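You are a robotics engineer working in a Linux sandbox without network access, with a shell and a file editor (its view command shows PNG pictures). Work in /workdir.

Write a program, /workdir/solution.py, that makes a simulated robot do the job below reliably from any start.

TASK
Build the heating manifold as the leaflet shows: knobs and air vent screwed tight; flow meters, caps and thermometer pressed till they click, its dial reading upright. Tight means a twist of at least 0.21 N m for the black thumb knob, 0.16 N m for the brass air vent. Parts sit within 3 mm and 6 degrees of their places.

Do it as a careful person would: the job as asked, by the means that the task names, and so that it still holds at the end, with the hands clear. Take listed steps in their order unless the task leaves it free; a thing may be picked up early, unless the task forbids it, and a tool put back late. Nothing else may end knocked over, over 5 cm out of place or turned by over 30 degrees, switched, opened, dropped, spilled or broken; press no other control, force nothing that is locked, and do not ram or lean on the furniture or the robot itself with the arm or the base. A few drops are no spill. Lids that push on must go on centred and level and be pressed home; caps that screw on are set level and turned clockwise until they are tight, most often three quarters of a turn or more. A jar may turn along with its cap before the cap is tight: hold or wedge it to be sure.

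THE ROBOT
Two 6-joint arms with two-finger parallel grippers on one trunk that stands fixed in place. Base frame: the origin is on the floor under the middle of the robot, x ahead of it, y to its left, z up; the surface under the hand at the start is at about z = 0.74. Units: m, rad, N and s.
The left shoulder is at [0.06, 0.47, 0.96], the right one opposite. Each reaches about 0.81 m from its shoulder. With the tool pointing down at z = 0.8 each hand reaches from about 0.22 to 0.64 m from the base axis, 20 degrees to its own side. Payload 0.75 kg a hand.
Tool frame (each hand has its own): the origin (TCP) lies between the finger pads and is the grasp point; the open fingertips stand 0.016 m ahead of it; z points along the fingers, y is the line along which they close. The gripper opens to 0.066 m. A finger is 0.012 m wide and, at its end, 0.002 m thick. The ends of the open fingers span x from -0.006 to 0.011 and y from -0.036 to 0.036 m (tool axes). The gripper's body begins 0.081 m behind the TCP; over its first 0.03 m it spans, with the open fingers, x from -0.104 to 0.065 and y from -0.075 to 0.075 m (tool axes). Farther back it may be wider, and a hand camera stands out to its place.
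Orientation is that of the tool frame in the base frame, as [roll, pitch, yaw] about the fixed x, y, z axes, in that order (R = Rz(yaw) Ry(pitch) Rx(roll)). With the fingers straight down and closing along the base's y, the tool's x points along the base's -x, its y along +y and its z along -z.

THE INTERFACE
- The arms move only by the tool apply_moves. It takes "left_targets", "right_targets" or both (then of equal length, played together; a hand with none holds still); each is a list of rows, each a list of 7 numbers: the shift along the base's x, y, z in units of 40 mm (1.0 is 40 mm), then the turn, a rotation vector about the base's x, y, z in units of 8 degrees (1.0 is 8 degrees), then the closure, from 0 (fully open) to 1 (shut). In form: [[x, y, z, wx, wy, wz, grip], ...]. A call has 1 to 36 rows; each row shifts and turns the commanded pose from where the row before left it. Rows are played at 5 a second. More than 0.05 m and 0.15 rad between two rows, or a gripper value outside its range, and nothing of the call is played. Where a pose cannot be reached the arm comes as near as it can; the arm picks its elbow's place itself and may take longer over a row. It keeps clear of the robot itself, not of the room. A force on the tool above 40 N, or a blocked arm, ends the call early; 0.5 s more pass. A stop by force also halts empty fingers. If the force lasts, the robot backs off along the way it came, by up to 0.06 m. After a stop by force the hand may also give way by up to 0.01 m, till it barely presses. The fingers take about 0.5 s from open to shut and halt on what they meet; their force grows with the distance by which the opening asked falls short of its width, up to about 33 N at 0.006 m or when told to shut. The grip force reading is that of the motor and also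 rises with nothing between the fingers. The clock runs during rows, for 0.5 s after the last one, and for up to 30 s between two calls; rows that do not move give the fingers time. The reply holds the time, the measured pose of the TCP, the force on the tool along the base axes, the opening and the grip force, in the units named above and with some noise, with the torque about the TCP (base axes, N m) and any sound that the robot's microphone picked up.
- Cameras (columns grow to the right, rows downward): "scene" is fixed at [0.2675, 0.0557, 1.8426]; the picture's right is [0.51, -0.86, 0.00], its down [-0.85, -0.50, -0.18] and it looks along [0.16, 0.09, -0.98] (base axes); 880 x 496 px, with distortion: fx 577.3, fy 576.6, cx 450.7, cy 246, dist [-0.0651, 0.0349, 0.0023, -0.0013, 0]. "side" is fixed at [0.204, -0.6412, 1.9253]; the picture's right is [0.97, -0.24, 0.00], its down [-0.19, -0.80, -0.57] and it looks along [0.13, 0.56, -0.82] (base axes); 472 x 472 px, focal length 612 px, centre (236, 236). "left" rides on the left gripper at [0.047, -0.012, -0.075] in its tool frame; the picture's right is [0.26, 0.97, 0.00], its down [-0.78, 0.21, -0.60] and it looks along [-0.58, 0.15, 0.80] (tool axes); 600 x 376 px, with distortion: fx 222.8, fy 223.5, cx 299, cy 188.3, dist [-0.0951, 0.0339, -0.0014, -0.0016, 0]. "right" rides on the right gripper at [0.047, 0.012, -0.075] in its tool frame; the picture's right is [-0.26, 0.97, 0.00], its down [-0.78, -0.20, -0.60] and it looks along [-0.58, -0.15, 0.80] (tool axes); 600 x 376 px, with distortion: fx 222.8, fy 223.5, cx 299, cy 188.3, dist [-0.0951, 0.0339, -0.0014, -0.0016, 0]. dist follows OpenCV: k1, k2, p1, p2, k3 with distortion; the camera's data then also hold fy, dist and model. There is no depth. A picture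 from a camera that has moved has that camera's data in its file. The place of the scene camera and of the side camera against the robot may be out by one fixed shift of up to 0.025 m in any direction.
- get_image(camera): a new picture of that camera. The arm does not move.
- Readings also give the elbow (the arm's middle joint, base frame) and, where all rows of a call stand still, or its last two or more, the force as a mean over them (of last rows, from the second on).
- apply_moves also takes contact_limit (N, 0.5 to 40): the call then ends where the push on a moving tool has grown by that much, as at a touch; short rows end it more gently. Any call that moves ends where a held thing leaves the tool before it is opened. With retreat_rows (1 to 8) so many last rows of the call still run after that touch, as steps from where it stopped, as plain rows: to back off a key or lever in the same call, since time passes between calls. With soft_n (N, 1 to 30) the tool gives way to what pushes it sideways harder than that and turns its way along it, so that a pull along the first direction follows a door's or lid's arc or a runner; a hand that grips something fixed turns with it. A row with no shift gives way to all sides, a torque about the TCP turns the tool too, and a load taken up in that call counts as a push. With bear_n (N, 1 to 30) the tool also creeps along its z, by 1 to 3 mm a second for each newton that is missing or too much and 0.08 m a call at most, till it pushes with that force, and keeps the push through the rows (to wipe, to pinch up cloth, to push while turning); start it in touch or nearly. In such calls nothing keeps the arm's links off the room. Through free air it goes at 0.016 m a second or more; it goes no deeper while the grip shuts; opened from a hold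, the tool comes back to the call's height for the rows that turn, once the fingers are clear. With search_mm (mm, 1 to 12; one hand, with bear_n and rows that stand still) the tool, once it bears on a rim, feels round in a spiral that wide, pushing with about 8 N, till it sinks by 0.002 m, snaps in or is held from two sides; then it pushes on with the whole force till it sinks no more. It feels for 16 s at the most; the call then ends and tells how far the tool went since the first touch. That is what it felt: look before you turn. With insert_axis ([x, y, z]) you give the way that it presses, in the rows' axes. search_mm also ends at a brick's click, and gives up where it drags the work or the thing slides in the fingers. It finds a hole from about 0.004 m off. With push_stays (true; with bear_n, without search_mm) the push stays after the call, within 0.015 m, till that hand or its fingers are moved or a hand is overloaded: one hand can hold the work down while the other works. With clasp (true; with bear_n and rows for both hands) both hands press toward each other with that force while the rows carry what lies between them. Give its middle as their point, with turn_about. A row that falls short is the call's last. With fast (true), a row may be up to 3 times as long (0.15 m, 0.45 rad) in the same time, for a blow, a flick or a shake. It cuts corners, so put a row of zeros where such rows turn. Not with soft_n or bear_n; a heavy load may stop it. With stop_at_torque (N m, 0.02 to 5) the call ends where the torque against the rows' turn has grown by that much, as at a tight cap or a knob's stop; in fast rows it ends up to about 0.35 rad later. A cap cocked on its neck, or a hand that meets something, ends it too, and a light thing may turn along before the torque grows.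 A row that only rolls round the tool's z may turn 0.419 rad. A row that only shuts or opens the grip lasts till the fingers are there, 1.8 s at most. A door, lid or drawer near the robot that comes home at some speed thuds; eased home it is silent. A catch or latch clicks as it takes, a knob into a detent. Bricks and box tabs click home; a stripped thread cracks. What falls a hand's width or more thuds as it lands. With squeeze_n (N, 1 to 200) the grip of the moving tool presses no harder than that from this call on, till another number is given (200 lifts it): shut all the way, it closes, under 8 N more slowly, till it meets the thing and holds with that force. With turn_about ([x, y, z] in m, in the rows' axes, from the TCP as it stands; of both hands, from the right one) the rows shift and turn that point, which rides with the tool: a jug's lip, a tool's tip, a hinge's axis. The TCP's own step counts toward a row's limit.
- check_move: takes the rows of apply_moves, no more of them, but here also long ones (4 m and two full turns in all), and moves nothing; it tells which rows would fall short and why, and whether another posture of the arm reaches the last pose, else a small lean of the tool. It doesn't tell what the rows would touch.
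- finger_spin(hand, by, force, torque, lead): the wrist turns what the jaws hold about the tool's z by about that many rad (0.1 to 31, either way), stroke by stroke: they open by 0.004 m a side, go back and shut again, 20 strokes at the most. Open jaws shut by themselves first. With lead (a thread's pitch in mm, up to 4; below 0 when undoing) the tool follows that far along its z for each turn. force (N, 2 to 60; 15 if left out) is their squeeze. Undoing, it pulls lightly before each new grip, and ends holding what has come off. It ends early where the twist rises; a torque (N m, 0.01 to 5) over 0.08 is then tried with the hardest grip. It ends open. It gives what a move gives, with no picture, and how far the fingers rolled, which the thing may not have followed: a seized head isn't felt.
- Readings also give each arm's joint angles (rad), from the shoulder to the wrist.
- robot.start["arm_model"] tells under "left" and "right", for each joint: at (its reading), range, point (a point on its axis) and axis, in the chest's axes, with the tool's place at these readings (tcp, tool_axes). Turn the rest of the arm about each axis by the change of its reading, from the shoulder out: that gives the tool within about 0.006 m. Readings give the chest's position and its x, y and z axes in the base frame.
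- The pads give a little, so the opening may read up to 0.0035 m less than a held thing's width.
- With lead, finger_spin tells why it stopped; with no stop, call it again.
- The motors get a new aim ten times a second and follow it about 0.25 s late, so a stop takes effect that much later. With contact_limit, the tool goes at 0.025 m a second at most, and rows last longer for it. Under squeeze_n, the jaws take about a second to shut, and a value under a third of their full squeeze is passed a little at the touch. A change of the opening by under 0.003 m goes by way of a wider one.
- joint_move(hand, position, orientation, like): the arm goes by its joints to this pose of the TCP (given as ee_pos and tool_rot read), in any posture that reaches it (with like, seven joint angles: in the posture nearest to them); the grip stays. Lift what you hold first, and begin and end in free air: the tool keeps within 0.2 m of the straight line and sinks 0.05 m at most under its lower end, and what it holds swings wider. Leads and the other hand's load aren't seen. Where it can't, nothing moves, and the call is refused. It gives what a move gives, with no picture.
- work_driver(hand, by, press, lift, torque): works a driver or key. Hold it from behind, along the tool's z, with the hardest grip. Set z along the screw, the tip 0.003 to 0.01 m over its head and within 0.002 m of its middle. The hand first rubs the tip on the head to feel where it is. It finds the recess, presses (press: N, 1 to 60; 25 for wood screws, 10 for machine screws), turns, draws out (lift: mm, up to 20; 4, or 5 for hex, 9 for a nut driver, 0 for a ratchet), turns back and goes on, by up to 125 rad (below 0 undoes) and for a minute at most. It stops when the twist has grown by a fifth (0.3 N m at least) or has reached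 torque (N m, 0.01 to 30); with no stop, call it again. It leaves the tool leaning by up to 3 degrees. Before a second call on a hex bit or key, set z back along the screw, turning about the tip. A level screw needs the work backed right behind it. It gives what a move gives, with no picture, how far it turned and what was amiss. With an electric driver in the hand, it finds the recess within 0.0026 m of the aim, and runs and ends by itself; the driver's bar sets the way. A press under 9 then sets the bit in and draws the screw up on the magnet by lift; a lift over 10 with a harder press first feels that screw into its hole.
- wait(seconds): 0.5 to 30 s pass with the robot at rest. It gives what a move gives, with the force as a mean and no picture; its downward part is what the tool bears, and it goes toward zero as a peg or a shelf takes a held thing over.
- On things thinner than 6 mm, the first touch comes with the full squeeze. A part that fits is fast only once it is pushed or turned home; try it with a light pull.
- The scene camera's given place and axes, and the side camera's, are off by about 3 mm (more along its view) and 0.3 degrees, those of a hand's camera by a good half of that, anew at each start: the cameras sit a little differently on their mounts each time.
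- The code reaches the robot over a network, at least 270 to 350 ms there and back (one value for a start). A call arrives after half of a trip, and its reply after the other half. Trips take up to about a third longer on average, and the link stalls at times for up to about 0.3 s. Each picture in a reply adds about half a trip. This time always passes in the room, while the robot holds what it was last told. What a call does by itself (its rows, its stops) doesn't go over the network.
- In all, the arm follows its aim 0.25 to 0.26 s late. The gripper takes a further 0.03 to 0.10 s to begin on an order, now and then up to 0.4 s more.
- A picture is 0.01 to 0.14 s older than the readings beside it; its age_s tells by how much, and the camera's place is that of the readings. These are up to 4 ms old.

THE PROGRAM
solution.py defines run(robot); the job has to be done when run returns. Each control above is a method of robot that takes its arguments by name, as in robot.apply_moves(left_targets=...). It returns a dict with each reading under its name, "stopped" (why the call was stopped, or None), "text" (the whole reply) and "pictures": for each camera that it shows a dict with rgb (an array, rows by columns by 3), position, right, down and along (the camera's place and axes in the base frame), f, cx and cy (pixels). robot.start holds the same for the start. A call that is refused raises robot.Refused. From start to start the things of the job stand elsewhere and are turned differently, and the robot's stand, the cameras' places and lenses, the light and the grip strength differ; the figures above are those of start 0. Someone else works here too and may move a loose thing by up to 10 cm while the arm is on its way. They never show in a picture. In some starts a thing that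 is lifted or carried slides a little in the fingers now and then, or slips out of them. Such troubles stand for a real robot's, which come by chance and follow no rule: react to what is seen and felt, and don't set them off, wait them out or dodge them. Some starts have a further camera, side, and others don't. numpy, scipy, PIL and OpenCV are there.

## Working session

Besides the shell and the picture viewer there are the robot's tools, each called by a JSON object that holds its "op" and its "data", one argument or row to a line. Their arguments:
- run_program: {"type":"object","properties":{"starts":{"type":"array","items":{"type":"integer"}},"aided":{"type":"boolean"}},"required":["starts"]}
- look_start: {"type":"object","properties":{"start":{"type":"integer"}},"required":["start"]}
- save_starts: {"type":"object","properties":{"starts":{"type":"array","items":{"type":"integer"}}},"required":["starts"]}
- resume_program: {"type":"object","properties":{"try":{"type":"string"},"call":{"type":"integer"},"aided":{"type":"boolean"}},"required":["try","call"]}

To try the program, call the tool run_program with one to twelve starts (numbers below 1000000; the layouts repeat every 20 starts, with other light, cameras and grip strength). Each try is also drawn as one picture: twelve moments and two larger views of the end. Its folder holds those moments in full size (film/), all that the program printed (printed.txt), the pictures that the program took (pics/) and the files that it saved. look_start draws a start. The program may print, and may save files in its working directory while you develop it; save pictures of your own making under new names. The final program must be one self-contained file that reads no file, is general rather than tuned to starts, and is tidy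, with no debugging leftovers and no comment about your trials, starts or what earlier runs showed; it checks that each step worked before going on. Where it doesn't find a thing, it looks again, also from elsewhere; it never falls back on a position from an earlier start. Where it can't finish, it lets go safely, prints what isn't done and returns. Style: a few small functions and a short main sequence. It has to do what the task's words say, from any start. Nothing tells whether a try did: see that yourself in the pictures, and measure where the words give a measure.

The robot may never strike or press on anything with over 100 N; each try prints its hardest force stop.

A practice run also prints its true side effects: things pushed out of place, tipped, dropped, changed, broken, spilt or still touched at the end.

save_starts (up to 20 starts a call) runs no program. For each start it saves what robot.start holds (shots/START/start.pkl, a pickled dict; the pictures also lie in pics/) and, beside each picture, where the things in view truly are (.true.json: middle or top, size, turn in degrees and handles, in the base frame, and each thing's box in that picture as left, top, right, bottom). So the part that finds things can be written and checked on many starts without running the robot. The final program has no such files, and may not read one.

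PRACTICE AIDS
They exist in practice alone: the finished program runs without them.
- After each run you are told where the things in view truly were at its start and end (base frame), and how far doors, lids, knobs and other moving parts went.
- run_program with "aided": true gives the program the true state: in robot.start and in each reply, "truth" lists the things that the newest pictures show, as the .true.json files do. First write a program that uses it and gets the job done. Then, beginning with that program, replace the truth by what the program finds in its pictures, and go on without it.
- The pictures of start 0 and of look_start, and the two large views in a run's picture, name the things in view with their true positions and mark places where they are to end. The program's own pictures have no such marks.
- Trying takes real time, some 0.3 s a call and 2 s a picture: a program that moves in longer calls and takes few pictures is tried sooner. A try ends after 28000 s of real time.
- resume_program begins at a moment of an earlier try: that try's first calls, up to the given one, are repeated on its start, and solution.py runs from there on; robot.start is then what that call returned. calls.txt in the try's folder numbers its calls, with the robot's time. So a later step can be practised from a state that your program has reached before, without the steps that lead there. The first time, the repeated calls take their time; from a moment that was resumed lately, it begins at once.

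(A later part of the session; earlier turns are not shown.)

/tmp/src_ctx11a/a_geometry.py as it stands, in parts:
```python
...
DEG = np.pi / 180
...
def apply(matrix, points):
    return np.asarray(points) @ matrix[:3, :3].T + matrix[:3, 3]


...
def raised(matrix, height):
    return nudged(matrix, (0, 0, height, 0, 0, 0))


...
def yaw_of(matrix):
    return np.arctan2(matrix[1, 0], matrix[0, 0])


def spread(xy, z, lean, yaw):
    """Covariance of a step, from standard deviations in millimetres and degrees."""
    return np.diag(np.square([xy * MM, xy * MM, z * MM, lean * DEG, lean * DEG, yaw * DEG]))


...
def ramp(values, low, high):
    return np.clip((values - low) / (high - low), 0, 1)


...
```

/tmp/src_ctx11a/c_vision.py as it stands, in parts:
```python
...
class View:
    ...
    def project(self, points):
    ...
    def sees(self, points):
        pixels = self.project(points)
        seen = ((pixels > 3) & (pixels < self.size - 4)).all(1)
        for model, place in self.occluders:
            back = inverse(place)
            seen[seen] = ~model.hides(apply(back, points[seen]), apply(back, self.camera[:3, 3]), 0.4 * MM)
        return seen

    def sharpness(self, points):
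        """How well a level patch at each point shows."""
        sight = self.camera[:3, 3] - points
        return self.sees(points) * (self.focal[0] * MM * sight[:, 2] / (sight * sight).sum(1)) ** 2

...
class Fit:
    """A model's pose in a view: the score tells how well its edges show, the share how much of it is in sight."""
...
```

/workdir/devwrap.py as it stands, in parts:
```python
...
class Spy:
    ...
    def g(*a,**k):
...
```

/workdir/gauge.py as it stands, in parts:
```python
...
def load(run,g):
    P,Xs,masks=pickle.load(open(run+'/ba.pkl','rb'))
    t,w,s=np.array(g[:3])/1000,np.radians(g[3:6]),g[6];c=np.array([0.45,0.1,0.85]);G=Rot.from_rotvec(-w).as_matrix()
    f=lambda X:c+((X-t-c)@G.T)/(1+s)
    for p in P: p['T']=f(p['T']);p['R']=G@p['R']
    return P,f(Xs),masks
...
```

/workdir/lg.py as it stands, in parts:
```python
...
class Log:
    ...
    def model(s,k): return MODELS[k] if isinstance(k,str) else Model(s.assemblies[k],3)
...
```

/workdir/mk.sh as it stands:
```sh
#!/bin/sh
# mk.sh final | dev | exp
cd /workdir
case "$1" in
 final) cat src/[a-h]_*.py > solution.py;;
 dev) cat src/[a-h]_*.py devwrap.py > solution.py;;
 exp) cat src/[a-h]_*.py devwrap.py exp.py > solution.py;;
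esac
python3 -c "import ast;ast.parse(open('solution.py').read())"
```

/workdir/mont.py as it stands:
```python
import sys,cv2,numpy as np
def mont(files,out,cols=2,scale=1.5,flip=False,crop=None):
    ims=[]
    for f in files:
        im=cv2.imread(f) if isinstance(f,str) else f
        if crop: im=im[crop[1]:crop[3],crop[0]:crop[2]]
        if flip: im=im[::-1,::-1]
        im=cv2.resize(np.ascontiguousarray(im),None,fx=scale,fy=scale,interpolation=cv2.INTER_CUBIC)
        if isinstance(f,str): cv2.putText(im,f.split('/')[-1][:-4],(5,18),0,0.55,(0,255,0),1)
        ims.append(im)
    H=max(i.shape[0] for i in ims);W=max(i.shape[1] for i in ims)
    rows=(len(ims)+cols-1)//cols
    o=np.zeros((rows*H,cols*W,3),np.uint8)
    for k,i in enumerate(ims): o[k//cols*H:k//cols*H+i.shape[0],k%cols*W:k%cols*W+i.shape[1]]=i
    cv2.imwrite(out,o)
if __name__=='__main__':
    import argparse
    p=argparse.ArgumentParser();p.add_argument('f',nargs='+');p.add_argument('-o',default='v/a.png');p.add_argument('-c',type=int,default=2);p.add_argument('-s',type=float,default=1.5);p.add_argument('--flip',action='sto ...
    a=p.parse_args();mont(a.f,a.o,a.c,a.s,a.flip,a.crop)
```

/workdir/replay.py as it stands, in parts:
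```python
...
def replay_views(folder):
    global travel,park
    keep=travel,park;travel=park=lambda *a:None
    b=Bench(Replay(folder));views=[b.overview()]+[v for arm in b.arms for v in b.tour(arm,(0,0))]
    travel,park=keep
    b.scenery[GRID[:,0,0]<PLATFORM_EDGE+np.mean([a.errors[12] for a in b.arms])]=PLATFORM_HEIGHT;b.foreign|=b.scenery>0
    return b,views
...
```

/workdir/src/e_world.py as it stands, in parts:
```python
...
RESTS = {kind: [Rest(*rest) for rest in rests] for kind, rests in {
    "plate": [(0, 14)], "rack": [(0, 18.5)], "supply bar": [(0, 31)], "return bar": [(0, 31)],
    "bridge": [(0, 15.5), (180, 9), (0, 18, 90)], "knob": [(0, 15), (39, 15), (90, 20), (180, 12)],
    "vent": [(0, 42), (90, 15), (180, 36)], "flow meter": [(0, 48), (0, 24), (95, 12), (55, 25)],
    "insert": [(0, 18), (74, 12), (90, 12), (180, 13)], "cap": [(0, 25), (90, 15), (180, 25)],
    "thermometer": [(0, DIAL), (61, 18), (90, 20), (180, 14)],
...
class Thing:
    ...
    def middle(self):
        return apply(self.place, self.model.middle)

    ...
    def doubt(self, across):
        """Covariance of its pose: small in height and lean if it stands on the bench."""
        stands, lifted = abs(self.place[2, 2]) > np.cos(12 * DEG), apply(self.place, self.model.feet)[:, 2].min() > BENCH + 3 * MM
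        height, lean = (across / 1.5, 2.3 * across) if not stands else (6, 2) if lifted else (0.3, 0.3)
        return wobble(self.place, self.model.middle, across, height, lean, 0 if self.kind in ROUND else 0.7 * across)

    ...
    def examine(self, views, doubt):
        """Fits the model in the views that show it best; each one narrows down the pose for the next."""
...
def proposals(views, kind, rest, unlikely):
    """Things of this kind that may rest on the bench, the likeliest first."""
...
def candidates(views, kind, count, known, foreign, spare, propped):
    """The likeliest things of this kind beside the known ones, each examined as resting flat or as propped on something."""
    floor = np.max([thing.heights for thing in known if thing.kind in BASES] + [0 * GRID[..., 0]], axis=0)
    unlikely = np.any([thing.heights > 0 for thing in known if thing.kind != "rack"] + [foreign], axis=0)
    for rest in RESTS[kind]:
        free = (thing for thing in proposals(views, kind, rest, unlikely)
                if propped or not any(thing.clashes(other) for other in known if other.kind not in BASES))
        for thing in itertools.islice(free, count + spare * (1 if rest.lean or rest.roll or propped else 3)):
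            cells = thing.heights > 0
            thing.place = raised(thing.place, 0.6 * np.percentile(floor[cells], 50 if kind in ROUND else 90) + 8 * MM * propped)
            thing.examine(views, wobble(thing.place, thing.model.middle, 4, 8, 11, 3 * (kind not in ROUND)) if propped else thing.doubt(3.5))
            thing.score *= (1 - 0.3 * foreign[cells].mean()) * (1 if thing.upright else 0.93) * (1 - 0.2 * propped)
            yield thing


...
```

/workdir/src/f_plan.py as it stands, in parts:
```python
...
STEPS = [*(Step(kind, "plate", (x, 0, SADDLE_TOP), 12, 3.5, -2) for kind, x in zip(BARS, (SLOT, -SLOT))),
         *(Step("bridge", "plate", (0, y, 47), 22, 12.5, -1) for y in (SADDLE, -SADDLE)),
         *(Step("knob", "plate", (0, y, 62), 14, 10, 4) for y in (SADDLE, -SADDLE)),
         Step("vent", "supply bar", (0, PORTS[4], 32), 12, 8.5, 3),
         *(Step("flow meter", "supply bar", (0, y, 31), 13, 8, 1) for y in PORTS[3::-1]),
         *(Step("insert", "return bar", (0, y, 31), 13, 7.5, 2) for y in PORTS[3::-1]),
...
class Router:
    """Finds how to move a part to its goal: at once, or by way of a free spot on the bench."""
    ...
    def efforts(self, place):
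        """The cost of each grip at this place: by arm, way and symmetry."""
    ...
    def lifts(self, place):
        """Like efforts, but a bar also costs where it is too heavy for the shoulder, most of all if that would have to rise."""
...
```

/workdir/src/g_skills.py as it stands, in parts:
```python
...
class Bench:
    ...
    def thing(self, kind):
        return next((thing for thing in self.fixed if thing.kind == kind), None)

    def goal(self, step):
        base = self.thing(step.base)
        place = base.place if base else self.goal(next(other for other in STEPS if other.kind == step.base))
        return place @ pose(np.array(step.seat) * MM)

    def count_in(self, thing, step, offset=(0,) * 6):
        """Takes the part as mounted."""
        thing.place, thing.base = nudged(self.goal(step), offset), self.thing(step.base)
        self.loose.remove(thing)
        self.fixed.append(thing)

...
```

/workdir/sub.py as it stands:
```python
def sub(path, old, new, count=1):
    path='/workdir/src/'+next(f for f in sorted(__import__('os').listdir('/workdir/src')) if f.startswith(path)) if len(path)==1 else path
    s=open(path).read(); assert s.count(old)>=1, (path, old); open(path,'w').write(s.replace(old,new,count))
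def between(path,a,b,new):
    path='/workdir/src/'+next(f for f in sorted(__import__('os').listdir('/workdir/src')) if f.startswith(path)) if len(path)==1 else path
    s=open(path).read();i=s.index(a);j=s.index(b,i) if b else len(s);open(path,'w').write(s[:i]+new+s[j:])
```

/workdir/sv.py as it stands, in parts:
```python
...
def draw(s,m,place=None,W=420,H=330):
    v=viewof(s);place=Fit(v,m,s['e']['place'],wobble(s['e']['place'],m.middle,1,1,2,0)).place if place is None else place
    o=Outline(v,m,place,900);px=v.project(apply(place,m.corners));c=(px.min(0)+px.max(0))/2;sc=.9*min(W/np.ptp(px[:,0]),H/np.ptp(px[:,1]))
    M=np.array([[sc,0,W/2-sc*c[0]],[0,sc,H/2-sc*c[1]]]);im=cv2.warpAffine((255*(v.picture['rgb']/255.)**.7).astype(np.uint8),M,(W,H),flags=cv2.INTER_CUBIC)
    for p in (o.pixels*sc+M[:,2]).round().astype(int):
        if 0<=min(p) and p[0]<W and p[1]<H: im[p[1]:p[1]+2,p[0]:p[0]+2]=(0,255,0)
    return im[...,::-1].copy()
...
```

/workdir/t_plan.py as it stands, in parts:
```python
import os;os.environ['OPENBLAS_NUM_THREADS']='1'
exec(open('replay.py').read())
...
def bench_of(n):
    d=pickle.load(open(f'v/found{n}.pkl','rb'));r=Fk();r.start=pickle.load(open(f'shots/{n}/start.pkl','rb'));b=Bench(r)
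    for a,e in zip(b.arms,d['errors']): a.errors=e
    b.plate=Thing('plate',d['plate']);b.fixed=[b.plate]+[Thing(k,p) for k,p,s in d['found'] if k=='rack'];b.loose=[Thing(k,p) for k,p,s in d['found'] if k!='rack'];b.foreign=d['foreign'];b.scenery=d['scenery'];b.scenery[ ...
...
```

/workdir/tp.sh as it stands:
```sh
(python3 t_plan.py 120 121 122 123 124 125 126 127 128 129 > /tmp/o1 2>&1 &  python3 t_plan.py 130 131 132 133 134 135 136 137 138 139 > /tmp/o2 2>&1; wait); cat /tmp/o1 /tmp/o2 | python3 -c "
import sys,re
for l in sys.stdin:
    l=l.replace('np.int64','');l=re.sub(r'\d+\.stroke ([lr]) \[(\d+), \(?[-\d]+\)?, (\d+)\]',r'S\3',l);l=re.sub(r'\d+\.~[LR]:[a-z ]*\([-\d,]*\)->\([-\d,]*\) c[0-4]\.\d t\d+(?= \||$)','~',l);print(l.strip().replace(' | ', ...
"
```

```bash
cd /workdir && cat replay.py | head -8; cat > /tmp/a.py <<'EOF'
import sys
exec(open('t_plan.py').read().split("if __name__")[0])
for n in ('132','126'):
    b=bench_of(n)
    for s in STEPS[:16]:
        t=next(t for t in b.loose if t.kind==s.kind);b.count_in(t,s)
    for i in (16,17,18):
      for t in [t for t in b.loose if t.kind=='cap']:
        r=Router(b,t,raised(b.goal(STEPS[i]),.001));f=r.lifts(t.place).min(2);g=r.efforts(r.goal).min(2)
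        print(n,i,t.middle.round(3),'direct',(f+g).min(1).round(1),'lift',f.min(1).round(1),'goal',g.min(1).round(1))
      b.count_in(t,STEPS[i])
    print(g[0].round(1))
EOF
python3 - < /tmp/a.py; grep -h "next_move 1[5-8]" runs/029_start212/log.txt | cut -c1-120
```

```text
exec(open('/workdir/core.py').read())
import glob,json,time,os,resource
from PIL import Image
def pic_files(folder): return [f for f in sorted(glob.glob(folder+'/pics/*.png'),key=lambda f:int(os.path.basename(f).split('_')[0])) if not os.path.basename(f).startswith('000_')]
def read_pic(f):
    p=json.load(open(f[:-4]+'.json'));p['rgb']=np.array(Image.open(f).convert('RGB'));return p
class Replay:
    def __init__(s,folder):
132 16 [ 0.229 -0.235  0.758] direct [inf inf] lift [ 1. inf] goal [0.5 0.1]
132 16 [ 0.216 -0.288  0.758] direct [inf inf] lift [ 1. inf] goal [0.5 0.1]
132 16 [ 0.235 -0.154  0.758] direct [inf inf] lift [1.  2.3] goal [0.5 0.1]
132 17 [ 0.229 -0.235  0.758] direct [inf inf] lift [ 1. inf] goal [0.9 0.1]
132 17 [ 0.216 -0.288  0.758] direct [inf inf] lift [ 1. inf] goal [0.9 0.1]
132 18 [ 0.229 -0.235  0.758] direct [inf inf] lift [ 1. inf] goal [2.2 0. ]
[inf inf inf inf inf inf 4.5 2.6 3.1 6.1 2.4 2.2 3.1 inf inf inf 3.6 inf
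 inf inf inf inf inf inf inf inf inf inf inf inf inf inf inf inf inf inf
 inf inf inf inf inf inf inf inf inf inf]
126 16 [ 0.593 -0.089  0.757] direct [inf inf] lift [1.8 inf] goal [0.7 0. ]
126 16 [ 0.663 -0.163  0.757] direct [inf inf] lift [1.8 inf] goal [0.7 0. ]
126 16 [0.596 0.039 0.758] direct [inf inf] lift [inf inf] goal [0.7 0. ]
126 17 [ 0.593 -0.089  0.757] direct [inf inf] lift [1.8 inf] goal [1.  0.1]
126 17 [ 0.663 -0.163  0.757] direct [inf inf] lift [1.8 inf] goal [1.  0.1]
126 18 [ 0.593 -0.089  0.757] direct [inf inf] lift [1.8 inf] goal [2.3 0. ]
[inf inf inf inf inf inf 3.8 2.7 3.1 6.1 2.4 2.3 3.1 inf inf inf 3.6 inf
 inf inf inf inf inf inf inf inf inf inf inf inf inf inf inf inf inf inf
 inf inf inf inf inf inf inf inf inf inf]
1144  2517   next_move 15 -> Move(0.6 cap(489.2 -175.0 740.1|-0.2 0.1 y89.8) R tilt18 w28 own)
1173  2573   next_move 16 -> Move(1.7 cap(246.3 -149.9 740.4|-0.1 0.1 y0.0) R tilt31 w28 own)
1205  2628   next_move 17 -> Move(2.3 cap(240.8 -230.1 740.4|0.0 0.1 y0.0) R tilt41 w28 own)
1233  2679   next_move 18 -> Move(3.8 cap(227.5 -285.1 740.2|0.1 0.2 y-0.0) R tilt45 w28 own)
```

```bash
cd /workdir && cat core.py | head; ls -la v/found132.pkl; cat > /tmp/a.py <<'EOF'
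import sys
exec(open('t_plan.py').read().split("if __name__")[0])
b=bench_of('132')
for t in b.loose:
    if t.kind=='cap': print(t.place.round(3)[:3].ravel())
r=Router(b,t:=[t for t in b.loose if t.kind=='cap'][0],raised(b.goal(STEPS[15]),.001));print(r.lifts(t.place).min(2)[0].round(1))
EOF
python3 - < /tmp/a.py
```

```text
import glob
exec(''.join(open(f).read() for f in sorted(glob.glob('/workdir/src/[a-h]_*.py'))))
from dev import camR,save,start,truth,Rot,pickle
def campose(p,R=None,T=None):
    M=np.eye(4);M[:3,:3]=camR(p) if R is None else R;M[:3,3]=p['position'] if T is None else T;return M
def draw(view,items,scale=2,crop=None,gamma=0.8,dot=2):
    im=cv2.resize((255*(view.picture['rgb']/255.)**gamma).astype(np.uint8),None,fx=scale,fy=scale,interpolation=cv2.INTER_CUBIC)
    for k,(m,T) in enumerate(items):
        o=Outline(view,m,T,3000)
        for p,r in zip(o.pixels,o.rim):
-rw-r--r-- 1 agent agent 1019729 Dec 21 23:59 v/found132.pkl
[ 1.     0.    -0.001  0.615  0.     1.     0.001 -0.022  0.001 -0.001
  1.     0.74 ]
[-1.    -0.    -0.001  0.229 -0.     1.    -0.    -0.235  0.001 -0.
 -1.     0.775]
[-1.    -0.    -0.     0.216 -0.     1.    -0.    -0.288  0.    -0.
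 -1.     0.775]
[-1.    -0.     0.     0.235  0.     1.     0.001 -0.154 -0.     0.001
 -1.     0.775]
[inf inf inf inf inf inf inf inf 4.  7.4 inf 3.8 4.2 inf inf inf 3.7 3.7
 7.2 inf inf inf inf inf inf inf inf inf inf inf inf inf inf inf inf inf
 inf inf inf inf inf inf inf inf inf inf]
```

```bash
cd /workdir && ls -d runs/021_* runs/023_* | wc -l; set -- $(ls -d runs/021_* runs/023_*); A=$(echo $@ | cut -d' ' -f1-10); B=$(echo $@ | cut -d' ' -f11-); (python3 t_find.py $A > /tmp/o1 2>&1 & python3 t_find.py $B > /tmp/o2 2>&1; wait); cat /tmp/o1 /tmp/o2 | cut -c1-260
```

```text
20
120 21 28s maxerr 3.1 of 16 | low flow m 0.51 insert 0.53 flow m 0.53 | false bridge/lying 0.35[ 0.76 -0.32] bridge/lying 0.34[ 0.76 -0.42] | rival flow m/lying 0.61 vs flow m/lying 0.50 return 0.56 vs supply 0.46 | lying flow m/lying 0.61
121 21 29s maxerr 2.8 of 16 | low flow m 0.42 return 0.52 supply 0.53 | false bridge/lying 0.40[ 0.64 -0.03] bridge/lying 0.29[ 0.68 -0.46] | rival supply 0.53 vs supply 0.42 bridge 0.70 vs bridge/lying 0.56 | lying
122 21 31s maxerr 1.8 of 16 | low insert 0.58 flow m 0.58 flow m 0.59 | false bridge/lying 0.28[ 0.68 -0.46] bridge/lying 0.28[ 0.68 -0.43] | rival insert 0.63 vs insert/lying 0.54 supply 0.64 vs supply 0.52 | lying
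123 21 32s maxerr 4.1 of 16 | low vent 0.57 return 0.59 supply 0.59 | false bridge/lying 0.35[0.69 0.2 ] bridge/lying 0.33[ 0.75 -0.44] | rival insert 0.64 vs insert/lying 0.50 insert 0.67 vs insert/lying 0.54 | lying flow m/lying 0.63
124 21 30s maxerr 3.2 of 16 | low knob 0.54 insert 0.59 flow m 0.61 | false bridge/lying 0.34[ 0.67 -0.06] bridge/lying 0.31[0.67 0.24] | rival bridge/lying 0.77 vs bridge/lying 0.66 return 0.62 vs return 0.48 | lying bridge/lying 0.77
125 21 29s maxerr 3.4 of 16 | low flow m 0.46 insert 0.50 return 0.51 | false bridge/lying 0.39[ 0.66 -0.05] bridge/lying 0.31[0.68 0.19] | rival bridge 0.79 vs bridge/lying 0.64 bridge 0.77 vs bridge/lying 0.61 | lying flow m/lying 0.68
126 21 39s maxerr 4.3 of 16 | low flow m 0.41 flow m 0.46 insert 0.52 | false bridge/lying 0.30[ 0.7  -0.35] bridge/lying 0.29[ 0.69 -0.46] | rival insert 0.57 vs insert/lying 0.44 bridge 0.72 vs bridge/lying 0.59 | lying
127 21 28s maxerr 2.4 of 16 | low flow m 0.44 vent/lying 0.52 insert 0.56 | false bridge/lying 0.31[ 0.16 -0.33] bridge/lying 0.27[ 0.68 -0.45] | rival insert 0.61 vs insert/lying 0.47 insert 0.57 vs insert/lying 0.42 | lying vent/lying 0.52
128 21 24s maxerr 4.4 of 16 | low flow m 0.42 insert 0.44 flow m 0.46 | false bridge/lying 0.43[ 0.7  -0.16] bridge/lying 0.34[ 0.71 -0.35] | rival insert 0.44 vs insert/lying 0.34 thermo 0.85 vs thermo/lying 0.75 | lying
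129 21 25s maxerr 1.9 of 16 | low vent 0.55 flow m 0.55 flow m 0.60 | false bridge/lying 0.36[ 0.69 -0.32] bridge 0.35[ 0.69 -0.39] | rival thermo 0.85 vs thermo/lying 0.70 insert 0.63 vs insert/lying 0.47 | lying
130 21 30s maxerr 4.1 of 16 | low flow m 0.59 flow m 0.60 flow m 0.61 | false bridge/lying 0.29[ 0.68 -0.43] bridge 0.27[ 0.32 -0.36] | rival bridge 0.87 vs bridge/lying 0.73 return 0.62 vs return 0.48 | lying flow m/lying 0.64
131 21 31s maxerr 2.9 of 16 | low return 0.45 flow m 0.46 flow m/lying 0.53 | false bridge/lying 0.33[0.67 0.11] bridge/lying 0.32[0.67 0.05] | rival bridge 0.69 vs bridge/lying 0.59 supply 0.57 vs supply 0.47 | lying flow m/lying 0.53
132 21 30s maxerr 3.4 of 16 | low flow m 0.54 flow m 0.56 vent 0.57 | false bridge/lying 0.30[ 0.68 -0.45] bridge/lying 0.28[ 0.69 -0.37] | rival return 0.59 vs return 0.50 insert 0.71 vs insert/lying 0.57 | lying
133 21 30s maxerr 2.1 of 16 | low flow m 0.53 vent 0.54 insert 0.56 | false bridge/lying 0.33[ 0.75 -0.46] bridge/lying 0.33[ 0.75 -0.44] | rival insert 0.56 vs insert/lying 0.50 return 0.58 vs supply 0.50 | lying
134 21 39s maxerr 5.0 of 16 | low flow m 0.41 vent 0.43 flow m 0.44 | false bridge 0.25[0.6 0.7] bridge 0.25[0.48 0.7 ] | rival insert 0.52 vs insert/lying 0.41 return 0.46 vs supply 0.34 | lying
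135 21 30s maxerr 5.1 of 16 | low flow m 0.56 return 0.58 insert 0.60 | false bridge/lying 0.34[ 0.75 -0.39] bridge/lying 0.34[ 0.75 -0.41] | rival bridge 0.77 vs bridge/lying 0.71 return 0.58 vs supply 0.51 | lying
   MISSED flow meter [0.35  0.482 0.769] 0 5
136 21 31s maxerr 2.4 of 16 | low insert/lying 0.56 insert 0.60 flow m 0.62 | false bridge/lying 0.36[ 0.16 -0.26] bridge/lying 0.28[0.63 0.2 ] | rival insert 0.60 vs insert/lying 0.52 bridge 0.78 vs bridge/lying 0.66 | lying flow m/lying 0.68 insert/lying 0.5
137 21 29s maxerr 2.5 of 16 | low return 0.52 flow m 0.52 insert 0.55 | false bridge 0.35[ 0.7  -0.42] bridge 0.34[ 0.7  -0.35] | rival supply 0.57 vs supply 0.49 bridge 0.66 vs bridge/lying 0.53 | lying
138 21 32s maxerr 2.9 of 16 | low flow m 0.36 flow m 0.44 flow m 0.44 | false bridge/lying 0.35[ 0.74 -0.42] bridge/lying 0.35[0.71 0.26] | rival return 0.54 vs supply 0.48 supply 0.68 vs supply 0.57 | lying
139 21 25s maxerr 2.4 of 16 | low insert 0.53 vent 0.54 supply 0.59 | false bridge/lying 0.25[ 0.73 -0.38] bridge/lying 0.25[ 0.72 -0.4 ] | rival insert 0.53 vs insert/lying 0.42 bridge 0.72 vs bridge/lying 0.61 | lying
```

```bash
cd /workdir && python3 - <<'EOF'
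import json,glob
for f in glob.glob('shots/124/pics/*scene*.true.json'):
    d=json.load(open(f));d=d if isinstance(d,list) else d.get('things',d)
    print([(t['centre'],t.get('tilt'),t.get('size')) for t in d if 'bridge' in t['name']])
import pickle,numpy as np
print([(p[:3,3].round(3),p[:3,2].round(2),s) for k,p,s in pickle.load(open('v/found124.pkl','rb'))['found'] if k=='bridge'])
EOF
time sh tp.sh | cut -c1-250
```

```text
[([0.367, -0.154, 0.747], 0, [0.02, 0.116, 0.015]), ([0.327, -0.27, 0.747], 0, [0.02, 0.116, 0.015])]
[(array([ 0.379, -0.157,  0.74 ]), array([-0.,  0.,  1.]), np.float64(0.8322981620873369)), (array([ 0.345, -0.273,  0.742]), array([-0.41, -0.06,  0.91]), np.float64(0.7654530452912073))]
120 moves 25 18s 0.~L:cap(658,37)->(664,424) c7.9 t44 0.L:suppl(389,107) c1.3 t25 L11.7/15.5 e0.99 1.L:retur(305,43) c0.1 t10 L12.5/14.8 e1.00 ~ ~ S90 S80 16.R:cap(425,-181) c4.0 t41 crowd0.0/1.2 ~ ~
121 moves 24 21s 0.~L:knob(602,40)->(424,424) c6.2 t41 0.~L:suppl(365,21)->(524,477) c5.3 t18 L13.9/11.8 e1.38 0.L:suppl(524,484) c1.1 t25 L13.3/15.3 e1.07 1.L:retur(220,52) c0.5 t10 L12.6/14.6 e1.00 ~ 3.~R:bridg(563,-103)->(304,-16) c5.3 t18 S90
122 moves 23 18s 0.~L:cap(602,-8)->(324,-196) c8.2 t44 0.L:suppl(311,11) c0.8 t25 L12.8/15.4 e1.01 1.L:retur(231,34) c0.1 t10 L11.9/14.8 e1.00 ~ ~ S90
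123 moves 23 20s 0.L:suppl(401,13) c2.5 t36 L13.9/15.6 e1.10 1.L:retur(313,58) c0.3 t18 L12.2/15.2 e1.02 ~ ~ S100 S80 18.R:cap(587,-133) c6.1 t49 crowd0.0/1.2 ~
124 moves 25 27s 0.L:suppl(326,34) c0.8 t25 L12.5/15.3 e1.05 1.L:retur(258,56) c0.5 t10 L12.4/14.8 e1.02 ~ 3.~R:bridg(342,-273)->(304,4) c8.1 t10 ~ S90 9.~L:cap(619,48)->(324,44) c7.2 t41 crowd0.3/4.0 10.~L:inser(598,98)->(344,-56) c5.3 t31
125 moves 22 19s 0.L:suppl(343,55) c0.7 t25 L12.3/15.3 e1.05 1.~L:bridg(391,3)->(344,64) c7.4 t10 crowd3.0/0.0 1.L:retur(264,-18) c2.7 t31 L13.8/14.9 e0.93 ~ S90 10.L:flow (543,411) c6.2 t56 crowd3.0/0.0 18.R:cap(325,-250) c3.7 t45 crowd0.0/1.2
126 moves 23 20s 0.~L:cap(598,38)->(604,344) c6.3 t41 0.L:suppl(341,62) c0.8 t25 L12.6/15.3 e1.07 1.L:retur(257,77) c0.1 t10 L11.7/14.7 e1.05 ~ S90 ~
127 moves 23 20s 0.L:suppl(329,31) c0.8 t25 L13.2/15.4 e1.04 1.L:retur(224,5) c0.4 t10 L13.5/14.8 e1.02 ~ ~ 6.L:vent(387,234) c10.7 t50 crowd7.0/0.0 S90 9.~L:inser(579,87)->(304,64) c5.9 t31 18.R:cap(671,-122) c4.3 t45 crowd0.0/1.2
128 moves 24 19s 0.~L:cap(622,34)->(484,424) c6.7 t44 0.L:suppl(343,81) c0.7 t25 L11.8/15.4 e1.01 1.L:retur(261,59) c0.1 t10 L11.9/14.8 e1.00 ~ 3.~R:bridg(239,-210)->(304,-16) c6.3 t10 ~ S90
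129 moves 23 16s 0.~L:knob(592,-23)->(484,544) c11.2 t49 0.L:suppl(336,89) c0.3 t18 L11.9/14.8 e1.11 1.L:retur(247,116) c0.0 t0 L10.9/14.4 e1.03 ~ S100 S90 ~
130 moves 23 28s 0.~R:cap(582,-8)->(564,-176) c7.0 t41 0.L:suppl(324,51) c0.7 t25 L12.3/15.3 e1.05 1.L:retur(257,51) c0.5 t10 L13.1/14.5 e1.01 ~ ~ S90 10.L:flow (243,401) c6.8 t56 crowd3.0/0.0
131 moves 23 17s 0.~L:flow (386,82)->(644,304) c6.3 t41 0.L:suppl(340,51) c0.8 t25 L12.2/15.3 e1.06 1.L:retur(254,5) c0.1 t10 L12.9/14.7 e1.04 ~ ~ S90 14.L:inser(622,110) c4.7 t41 crowd1.2/0.0 18.R:cap(508,-240) c4.1 t45 crowd0.0/1.2 19.L:therm(567,2
132 moves 22 13s 0.~R:cap(615,-22)->(464,-176) c8.4 t44 0.L:suppl(336,41) c0.7 t25 L12.5/15.2 e1.08 1.L:retur(223,37) c0.3 t10 L12.1/14.8 e0.98 ~ S90
133 moves 25 26s 0.~L:therm(625,133)->(344,444) c7.5 t25 0.~L:cap(659,42)->(664,284) c9.6 t50 0.~L:suppl(391,91)->(371,84) c5.5 t10 L13.1/14.0 e1.15 0.L:suppl(364,84) c3.0 t36 L11.8/15.7 e1.08 1.L:retur(294,70) c0.4 t18 L11.8/15.2 e1.00 ~ ~ S100 S80
134 moves 24 18s 0.L:suppl(385,111) c0.9 t25 L12.1/15.5 e1.01 1.L:retur(274,110) c0.1 t10 L11.1/14.8 e1.03 ~ S90 S80 17.~R:cap(725,-174)->(364,104) c6.0 t44 18.~R:cap(646,-35)->(364,104) c6.2 t44 ~
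135 moves 26 24s 0.~L:cap(648,80)->(384,224) c6.7 t44 0.L:suppl(380,28) c1.3 t31 L13.6/15.2 e1.16 1.L:retur(309,114) c0.1 t10 L11.6/14.8 e1.01 ~ ~ S90 S80 ~ ~ 19.~L:therm(641,225)->(364,124) c7.0 t31 crowd1.2/0.0
136 moves 23 45s 0.L:suppl(322,29) c0.7 t25 L12.9/15.3 e1.06 1.L:retur(230,67) c0.1 t10 L11.5/14.7 e1.04 ~ S90 10.~L:flow (581,362)->(264,133) c9.8 t5 14.~L:inser(551,301)->(264,118) c11.0 t0
137 moves 23 16s 0.~L:knob(584,-16)->(544,424) c8.8 t44 0.L:suppl(341,101) c2.7 t25 L13.9/15.3 e0.97 1.L:retur(266,32) c0.1 t10 L13.0/14.8 e1.02 ~ S90 10.~L:cap(587,90)->(304,64) c7.0 t41 crowd1.2/0.0
138 moves 26 27s 0.~L:inser(671,122)->(324,-156) c7.8 t41 0.~L:cap(645,36)->(364,424) c9.6 t50 0.~L:suppl(414,-1)->(444,477) c9.6 t31 L14.3/9.2 e1.42 0.L:suppl(444,484) c2.7 t41 L12.6/15.6 e1.12 1.L:retur(299,50) c0.4 t18 L12.3/15.3 e0.98 ~ ~ S100 S8
139 moves 26 23s 0.~L:cap(654,71)->(504,564) c8.1 t44 0.L:suppl(361,162) c0.3 t18 L11.0/15.1 e1.01 1.L:retur(290,142) c0.1 t0 L11.1/14.6 e0.97 3.~R:bridg(557,-56)->(344,144) c7.3 t41 ~ S90 S90 10.~L:cap(656,184)->(344,144) c5.8 t41 ~ 19.~L:therm(720,
real	3m57.456s
user	7m7.725s
sys	0m5.138s
```

```bash
cd /workdir && cat > /tmp/a.py <<'EOF'
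import os;os.environ['OPENBLAS_NUM_THREADS']='1'
exec(open('replay.py').read())
from mont import mont
b,views=replay_views(glob.glob('runs/02[13]_start124')[0])
C=[]
for rest in RESTS['bridge']:
  for t in itertools.islice(proposals(views,'bridge',rest,b.foreign),12):
    if np.linalg.norm(t.middle[:2]-(.342,-.273))<.03:
        p0=t.place.copy();t.examine(views,t.doubt(3.5));print(rest,p0[:3,3].round(3),round(yaw_of(p0)/DEG),'->',t.place[:3,3].round(4),t.place[:3,2].round(2),round(t.score,2));C.append(t)
t=C[0];core=apply(t.place,t.model.core[::7]);w=np.array([v.sharpness(core).mean()*v.sees(core).mean()**2 for v in views]);print(w.round(2))
ims=[]
for i in np.argsort(-w)[:3]:
    v=views[i]
    for t in (C[0],max(C,key=lambda t:t.score)):
        f=Fit(v,t.model,t.place,spread(1.5,1.5,.4,.3));print(i,round(f.score,2),end='; ')
        im=draw(v,[(t.model,f.place)],2);c=(2*v.project(t.middle)).astype(int);im=np.pad(im,((200,200),(200,200),(0,0)))[c[1]:c[1]+400,c[0]:c[0]+400];ims.append(im[...,::-1].copy())
mont(ims[::2]+ims[1::2],'v/a.png',3,1)
EOF
python3 - < /tmp/a.py
```

```text
Rest(lean=0, height=15.5, roll=0) [ 0.34  -0.274  0.74 ] -83 -> [ 0.3399 -0.2737  0.74  ] [ 0. -0.  1.] 0.76
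Rest(lean=180, height=9, roll=0) [ 0.34  -0.274  0.755] 97 -> [ 0.3401 -0.2731  0.7551] [-0. -0. -1.] 0.71
Rest(lean=0, height=18, roll=90) [ 0.345 -0.271  0.75 ] -83 -> [ 0.3448 -0.2731  0.7416] [-0.41 -0.06  0.91] 0.82
[0.22 0.   0.   0.   0.26 0.5  0.55 0.01 0.   0.02 0.   0.   0.   0.
 0.   0.   0.  ]
6 0.63; 6 0.91; 5 0.73; 5 0.67; 4 0.67; 4 0.64; 
```

View /workdir/v/a.png

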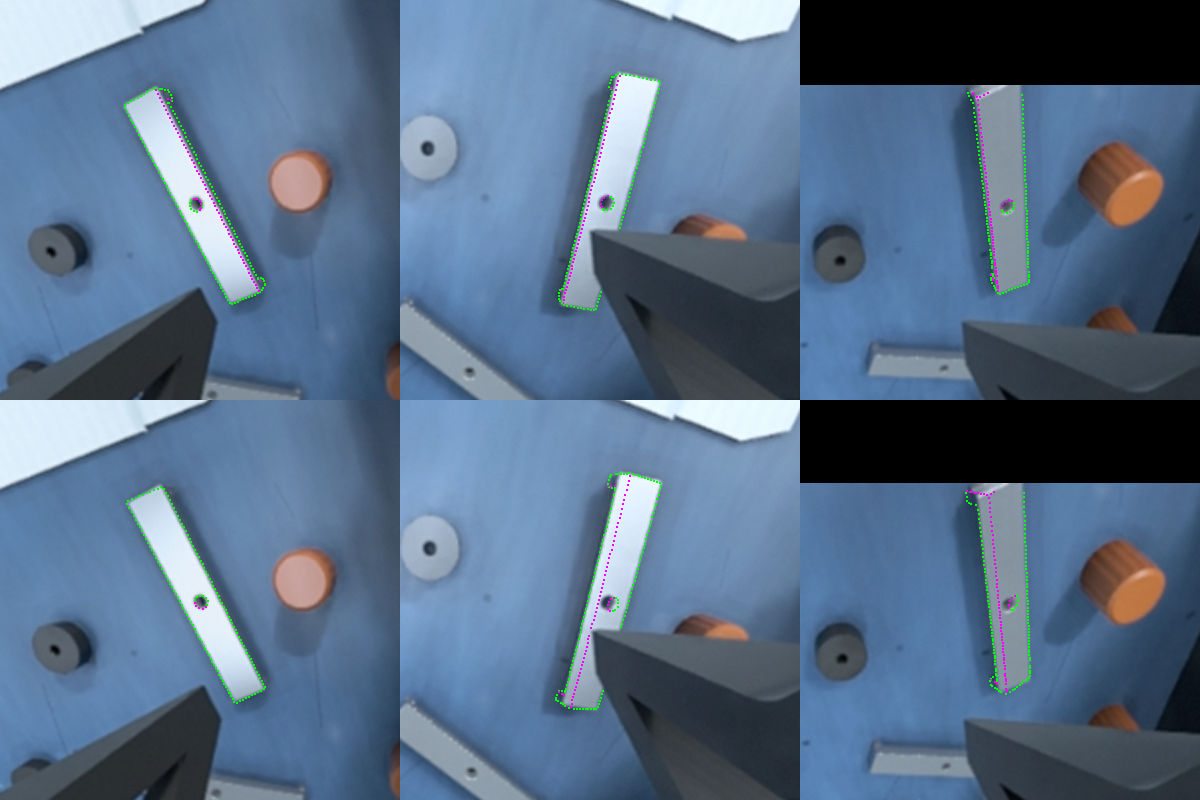

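```bash
cd /workdir && cat > /tmp/a.py <<'EOF'
exec(open('sub.py').read())
sub('e','''            cells = thing.heights > 0
''','''            cells, up = thing.heights > 0, thing.place[2, :3]
''')
sub('e','''            thing.score *= (1 - 0.3 * foreign[cells].mean()) * (1 if thing.upright else 0.93) * (1 - 0.2 * propped)
''','''            precarious = max(propped, ramp(np.linalg.norm(thing.place[2, :3] - up), 15 * DEG, 40 * DEG))
            thing.score *= (1 - 0.3 * foreign[cells].mean()) * (1 if thing.upright else 0.93) * (1 - 0.2 * precarious)
''')
EOF
python3 - < /tmp/a.py; (python3 t_find.py runs/02[13]_start124 runs/02[13]_start127 > /tmp/o1 2>&1 & python3 t_find.py runs/02[13]_start131 runs/02[13]_start136 > /tmp/o2 2>&1; wait); cat /tmp/o1 /tmp/o2 | cut -c1-290; sh mk.sh exp
```

```text
124 21 36s maxerr 3.1 of 16 | low knob 0.54 insert 0.59 flow m 0.61 | false bridge/lying 0.33[ 0.67 -0.06] bridge/lying 0.31[0.67 0.24] | rival bridge 0.76 vs bridge/lying 0.66 return 0.62 vs return 0.48 | lying
127 21 31s maxerr 2.4 of 16 | low flow m 0.44 vent/lying 0.52 insert 0.56 | false bridge/lying 0.31[ 0.16 -0.33] bridge/lying 0.26[ 0.68 -0.45] | rival insert 0.61 vs insert/lying 0.47 insert 0.57 vs insert/lying 0.42 | lying vent/lying 0.52
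131 21 35s maxerr 2.9 of 16 | low return 0.45 flow m 0.46 flow m/lying 0.53 | false bridge/lying 0.33[0.67 0.11] bridge/lying 0.31[0.67 0.05] | rival bridge 0.69 vs bridge/lying 0.59 supply 0.57 vs supply 0.47 | lying flow m/lying 0.53
136 21 32s maxerr 2.4 of 16 | low insert/lying 0.56 insert 0.60 flow m 0.62 | false bridge/lying 0.35[ 0.16 -0.26] bridge/lying 0.28[0.63 0.2 ] | rival insert 0.60 vs insert/lying 0.52 bridge 0.78 vs bridge/lying 0.66 | lying flow m/lying 0.68 insert/lying 0.56
```

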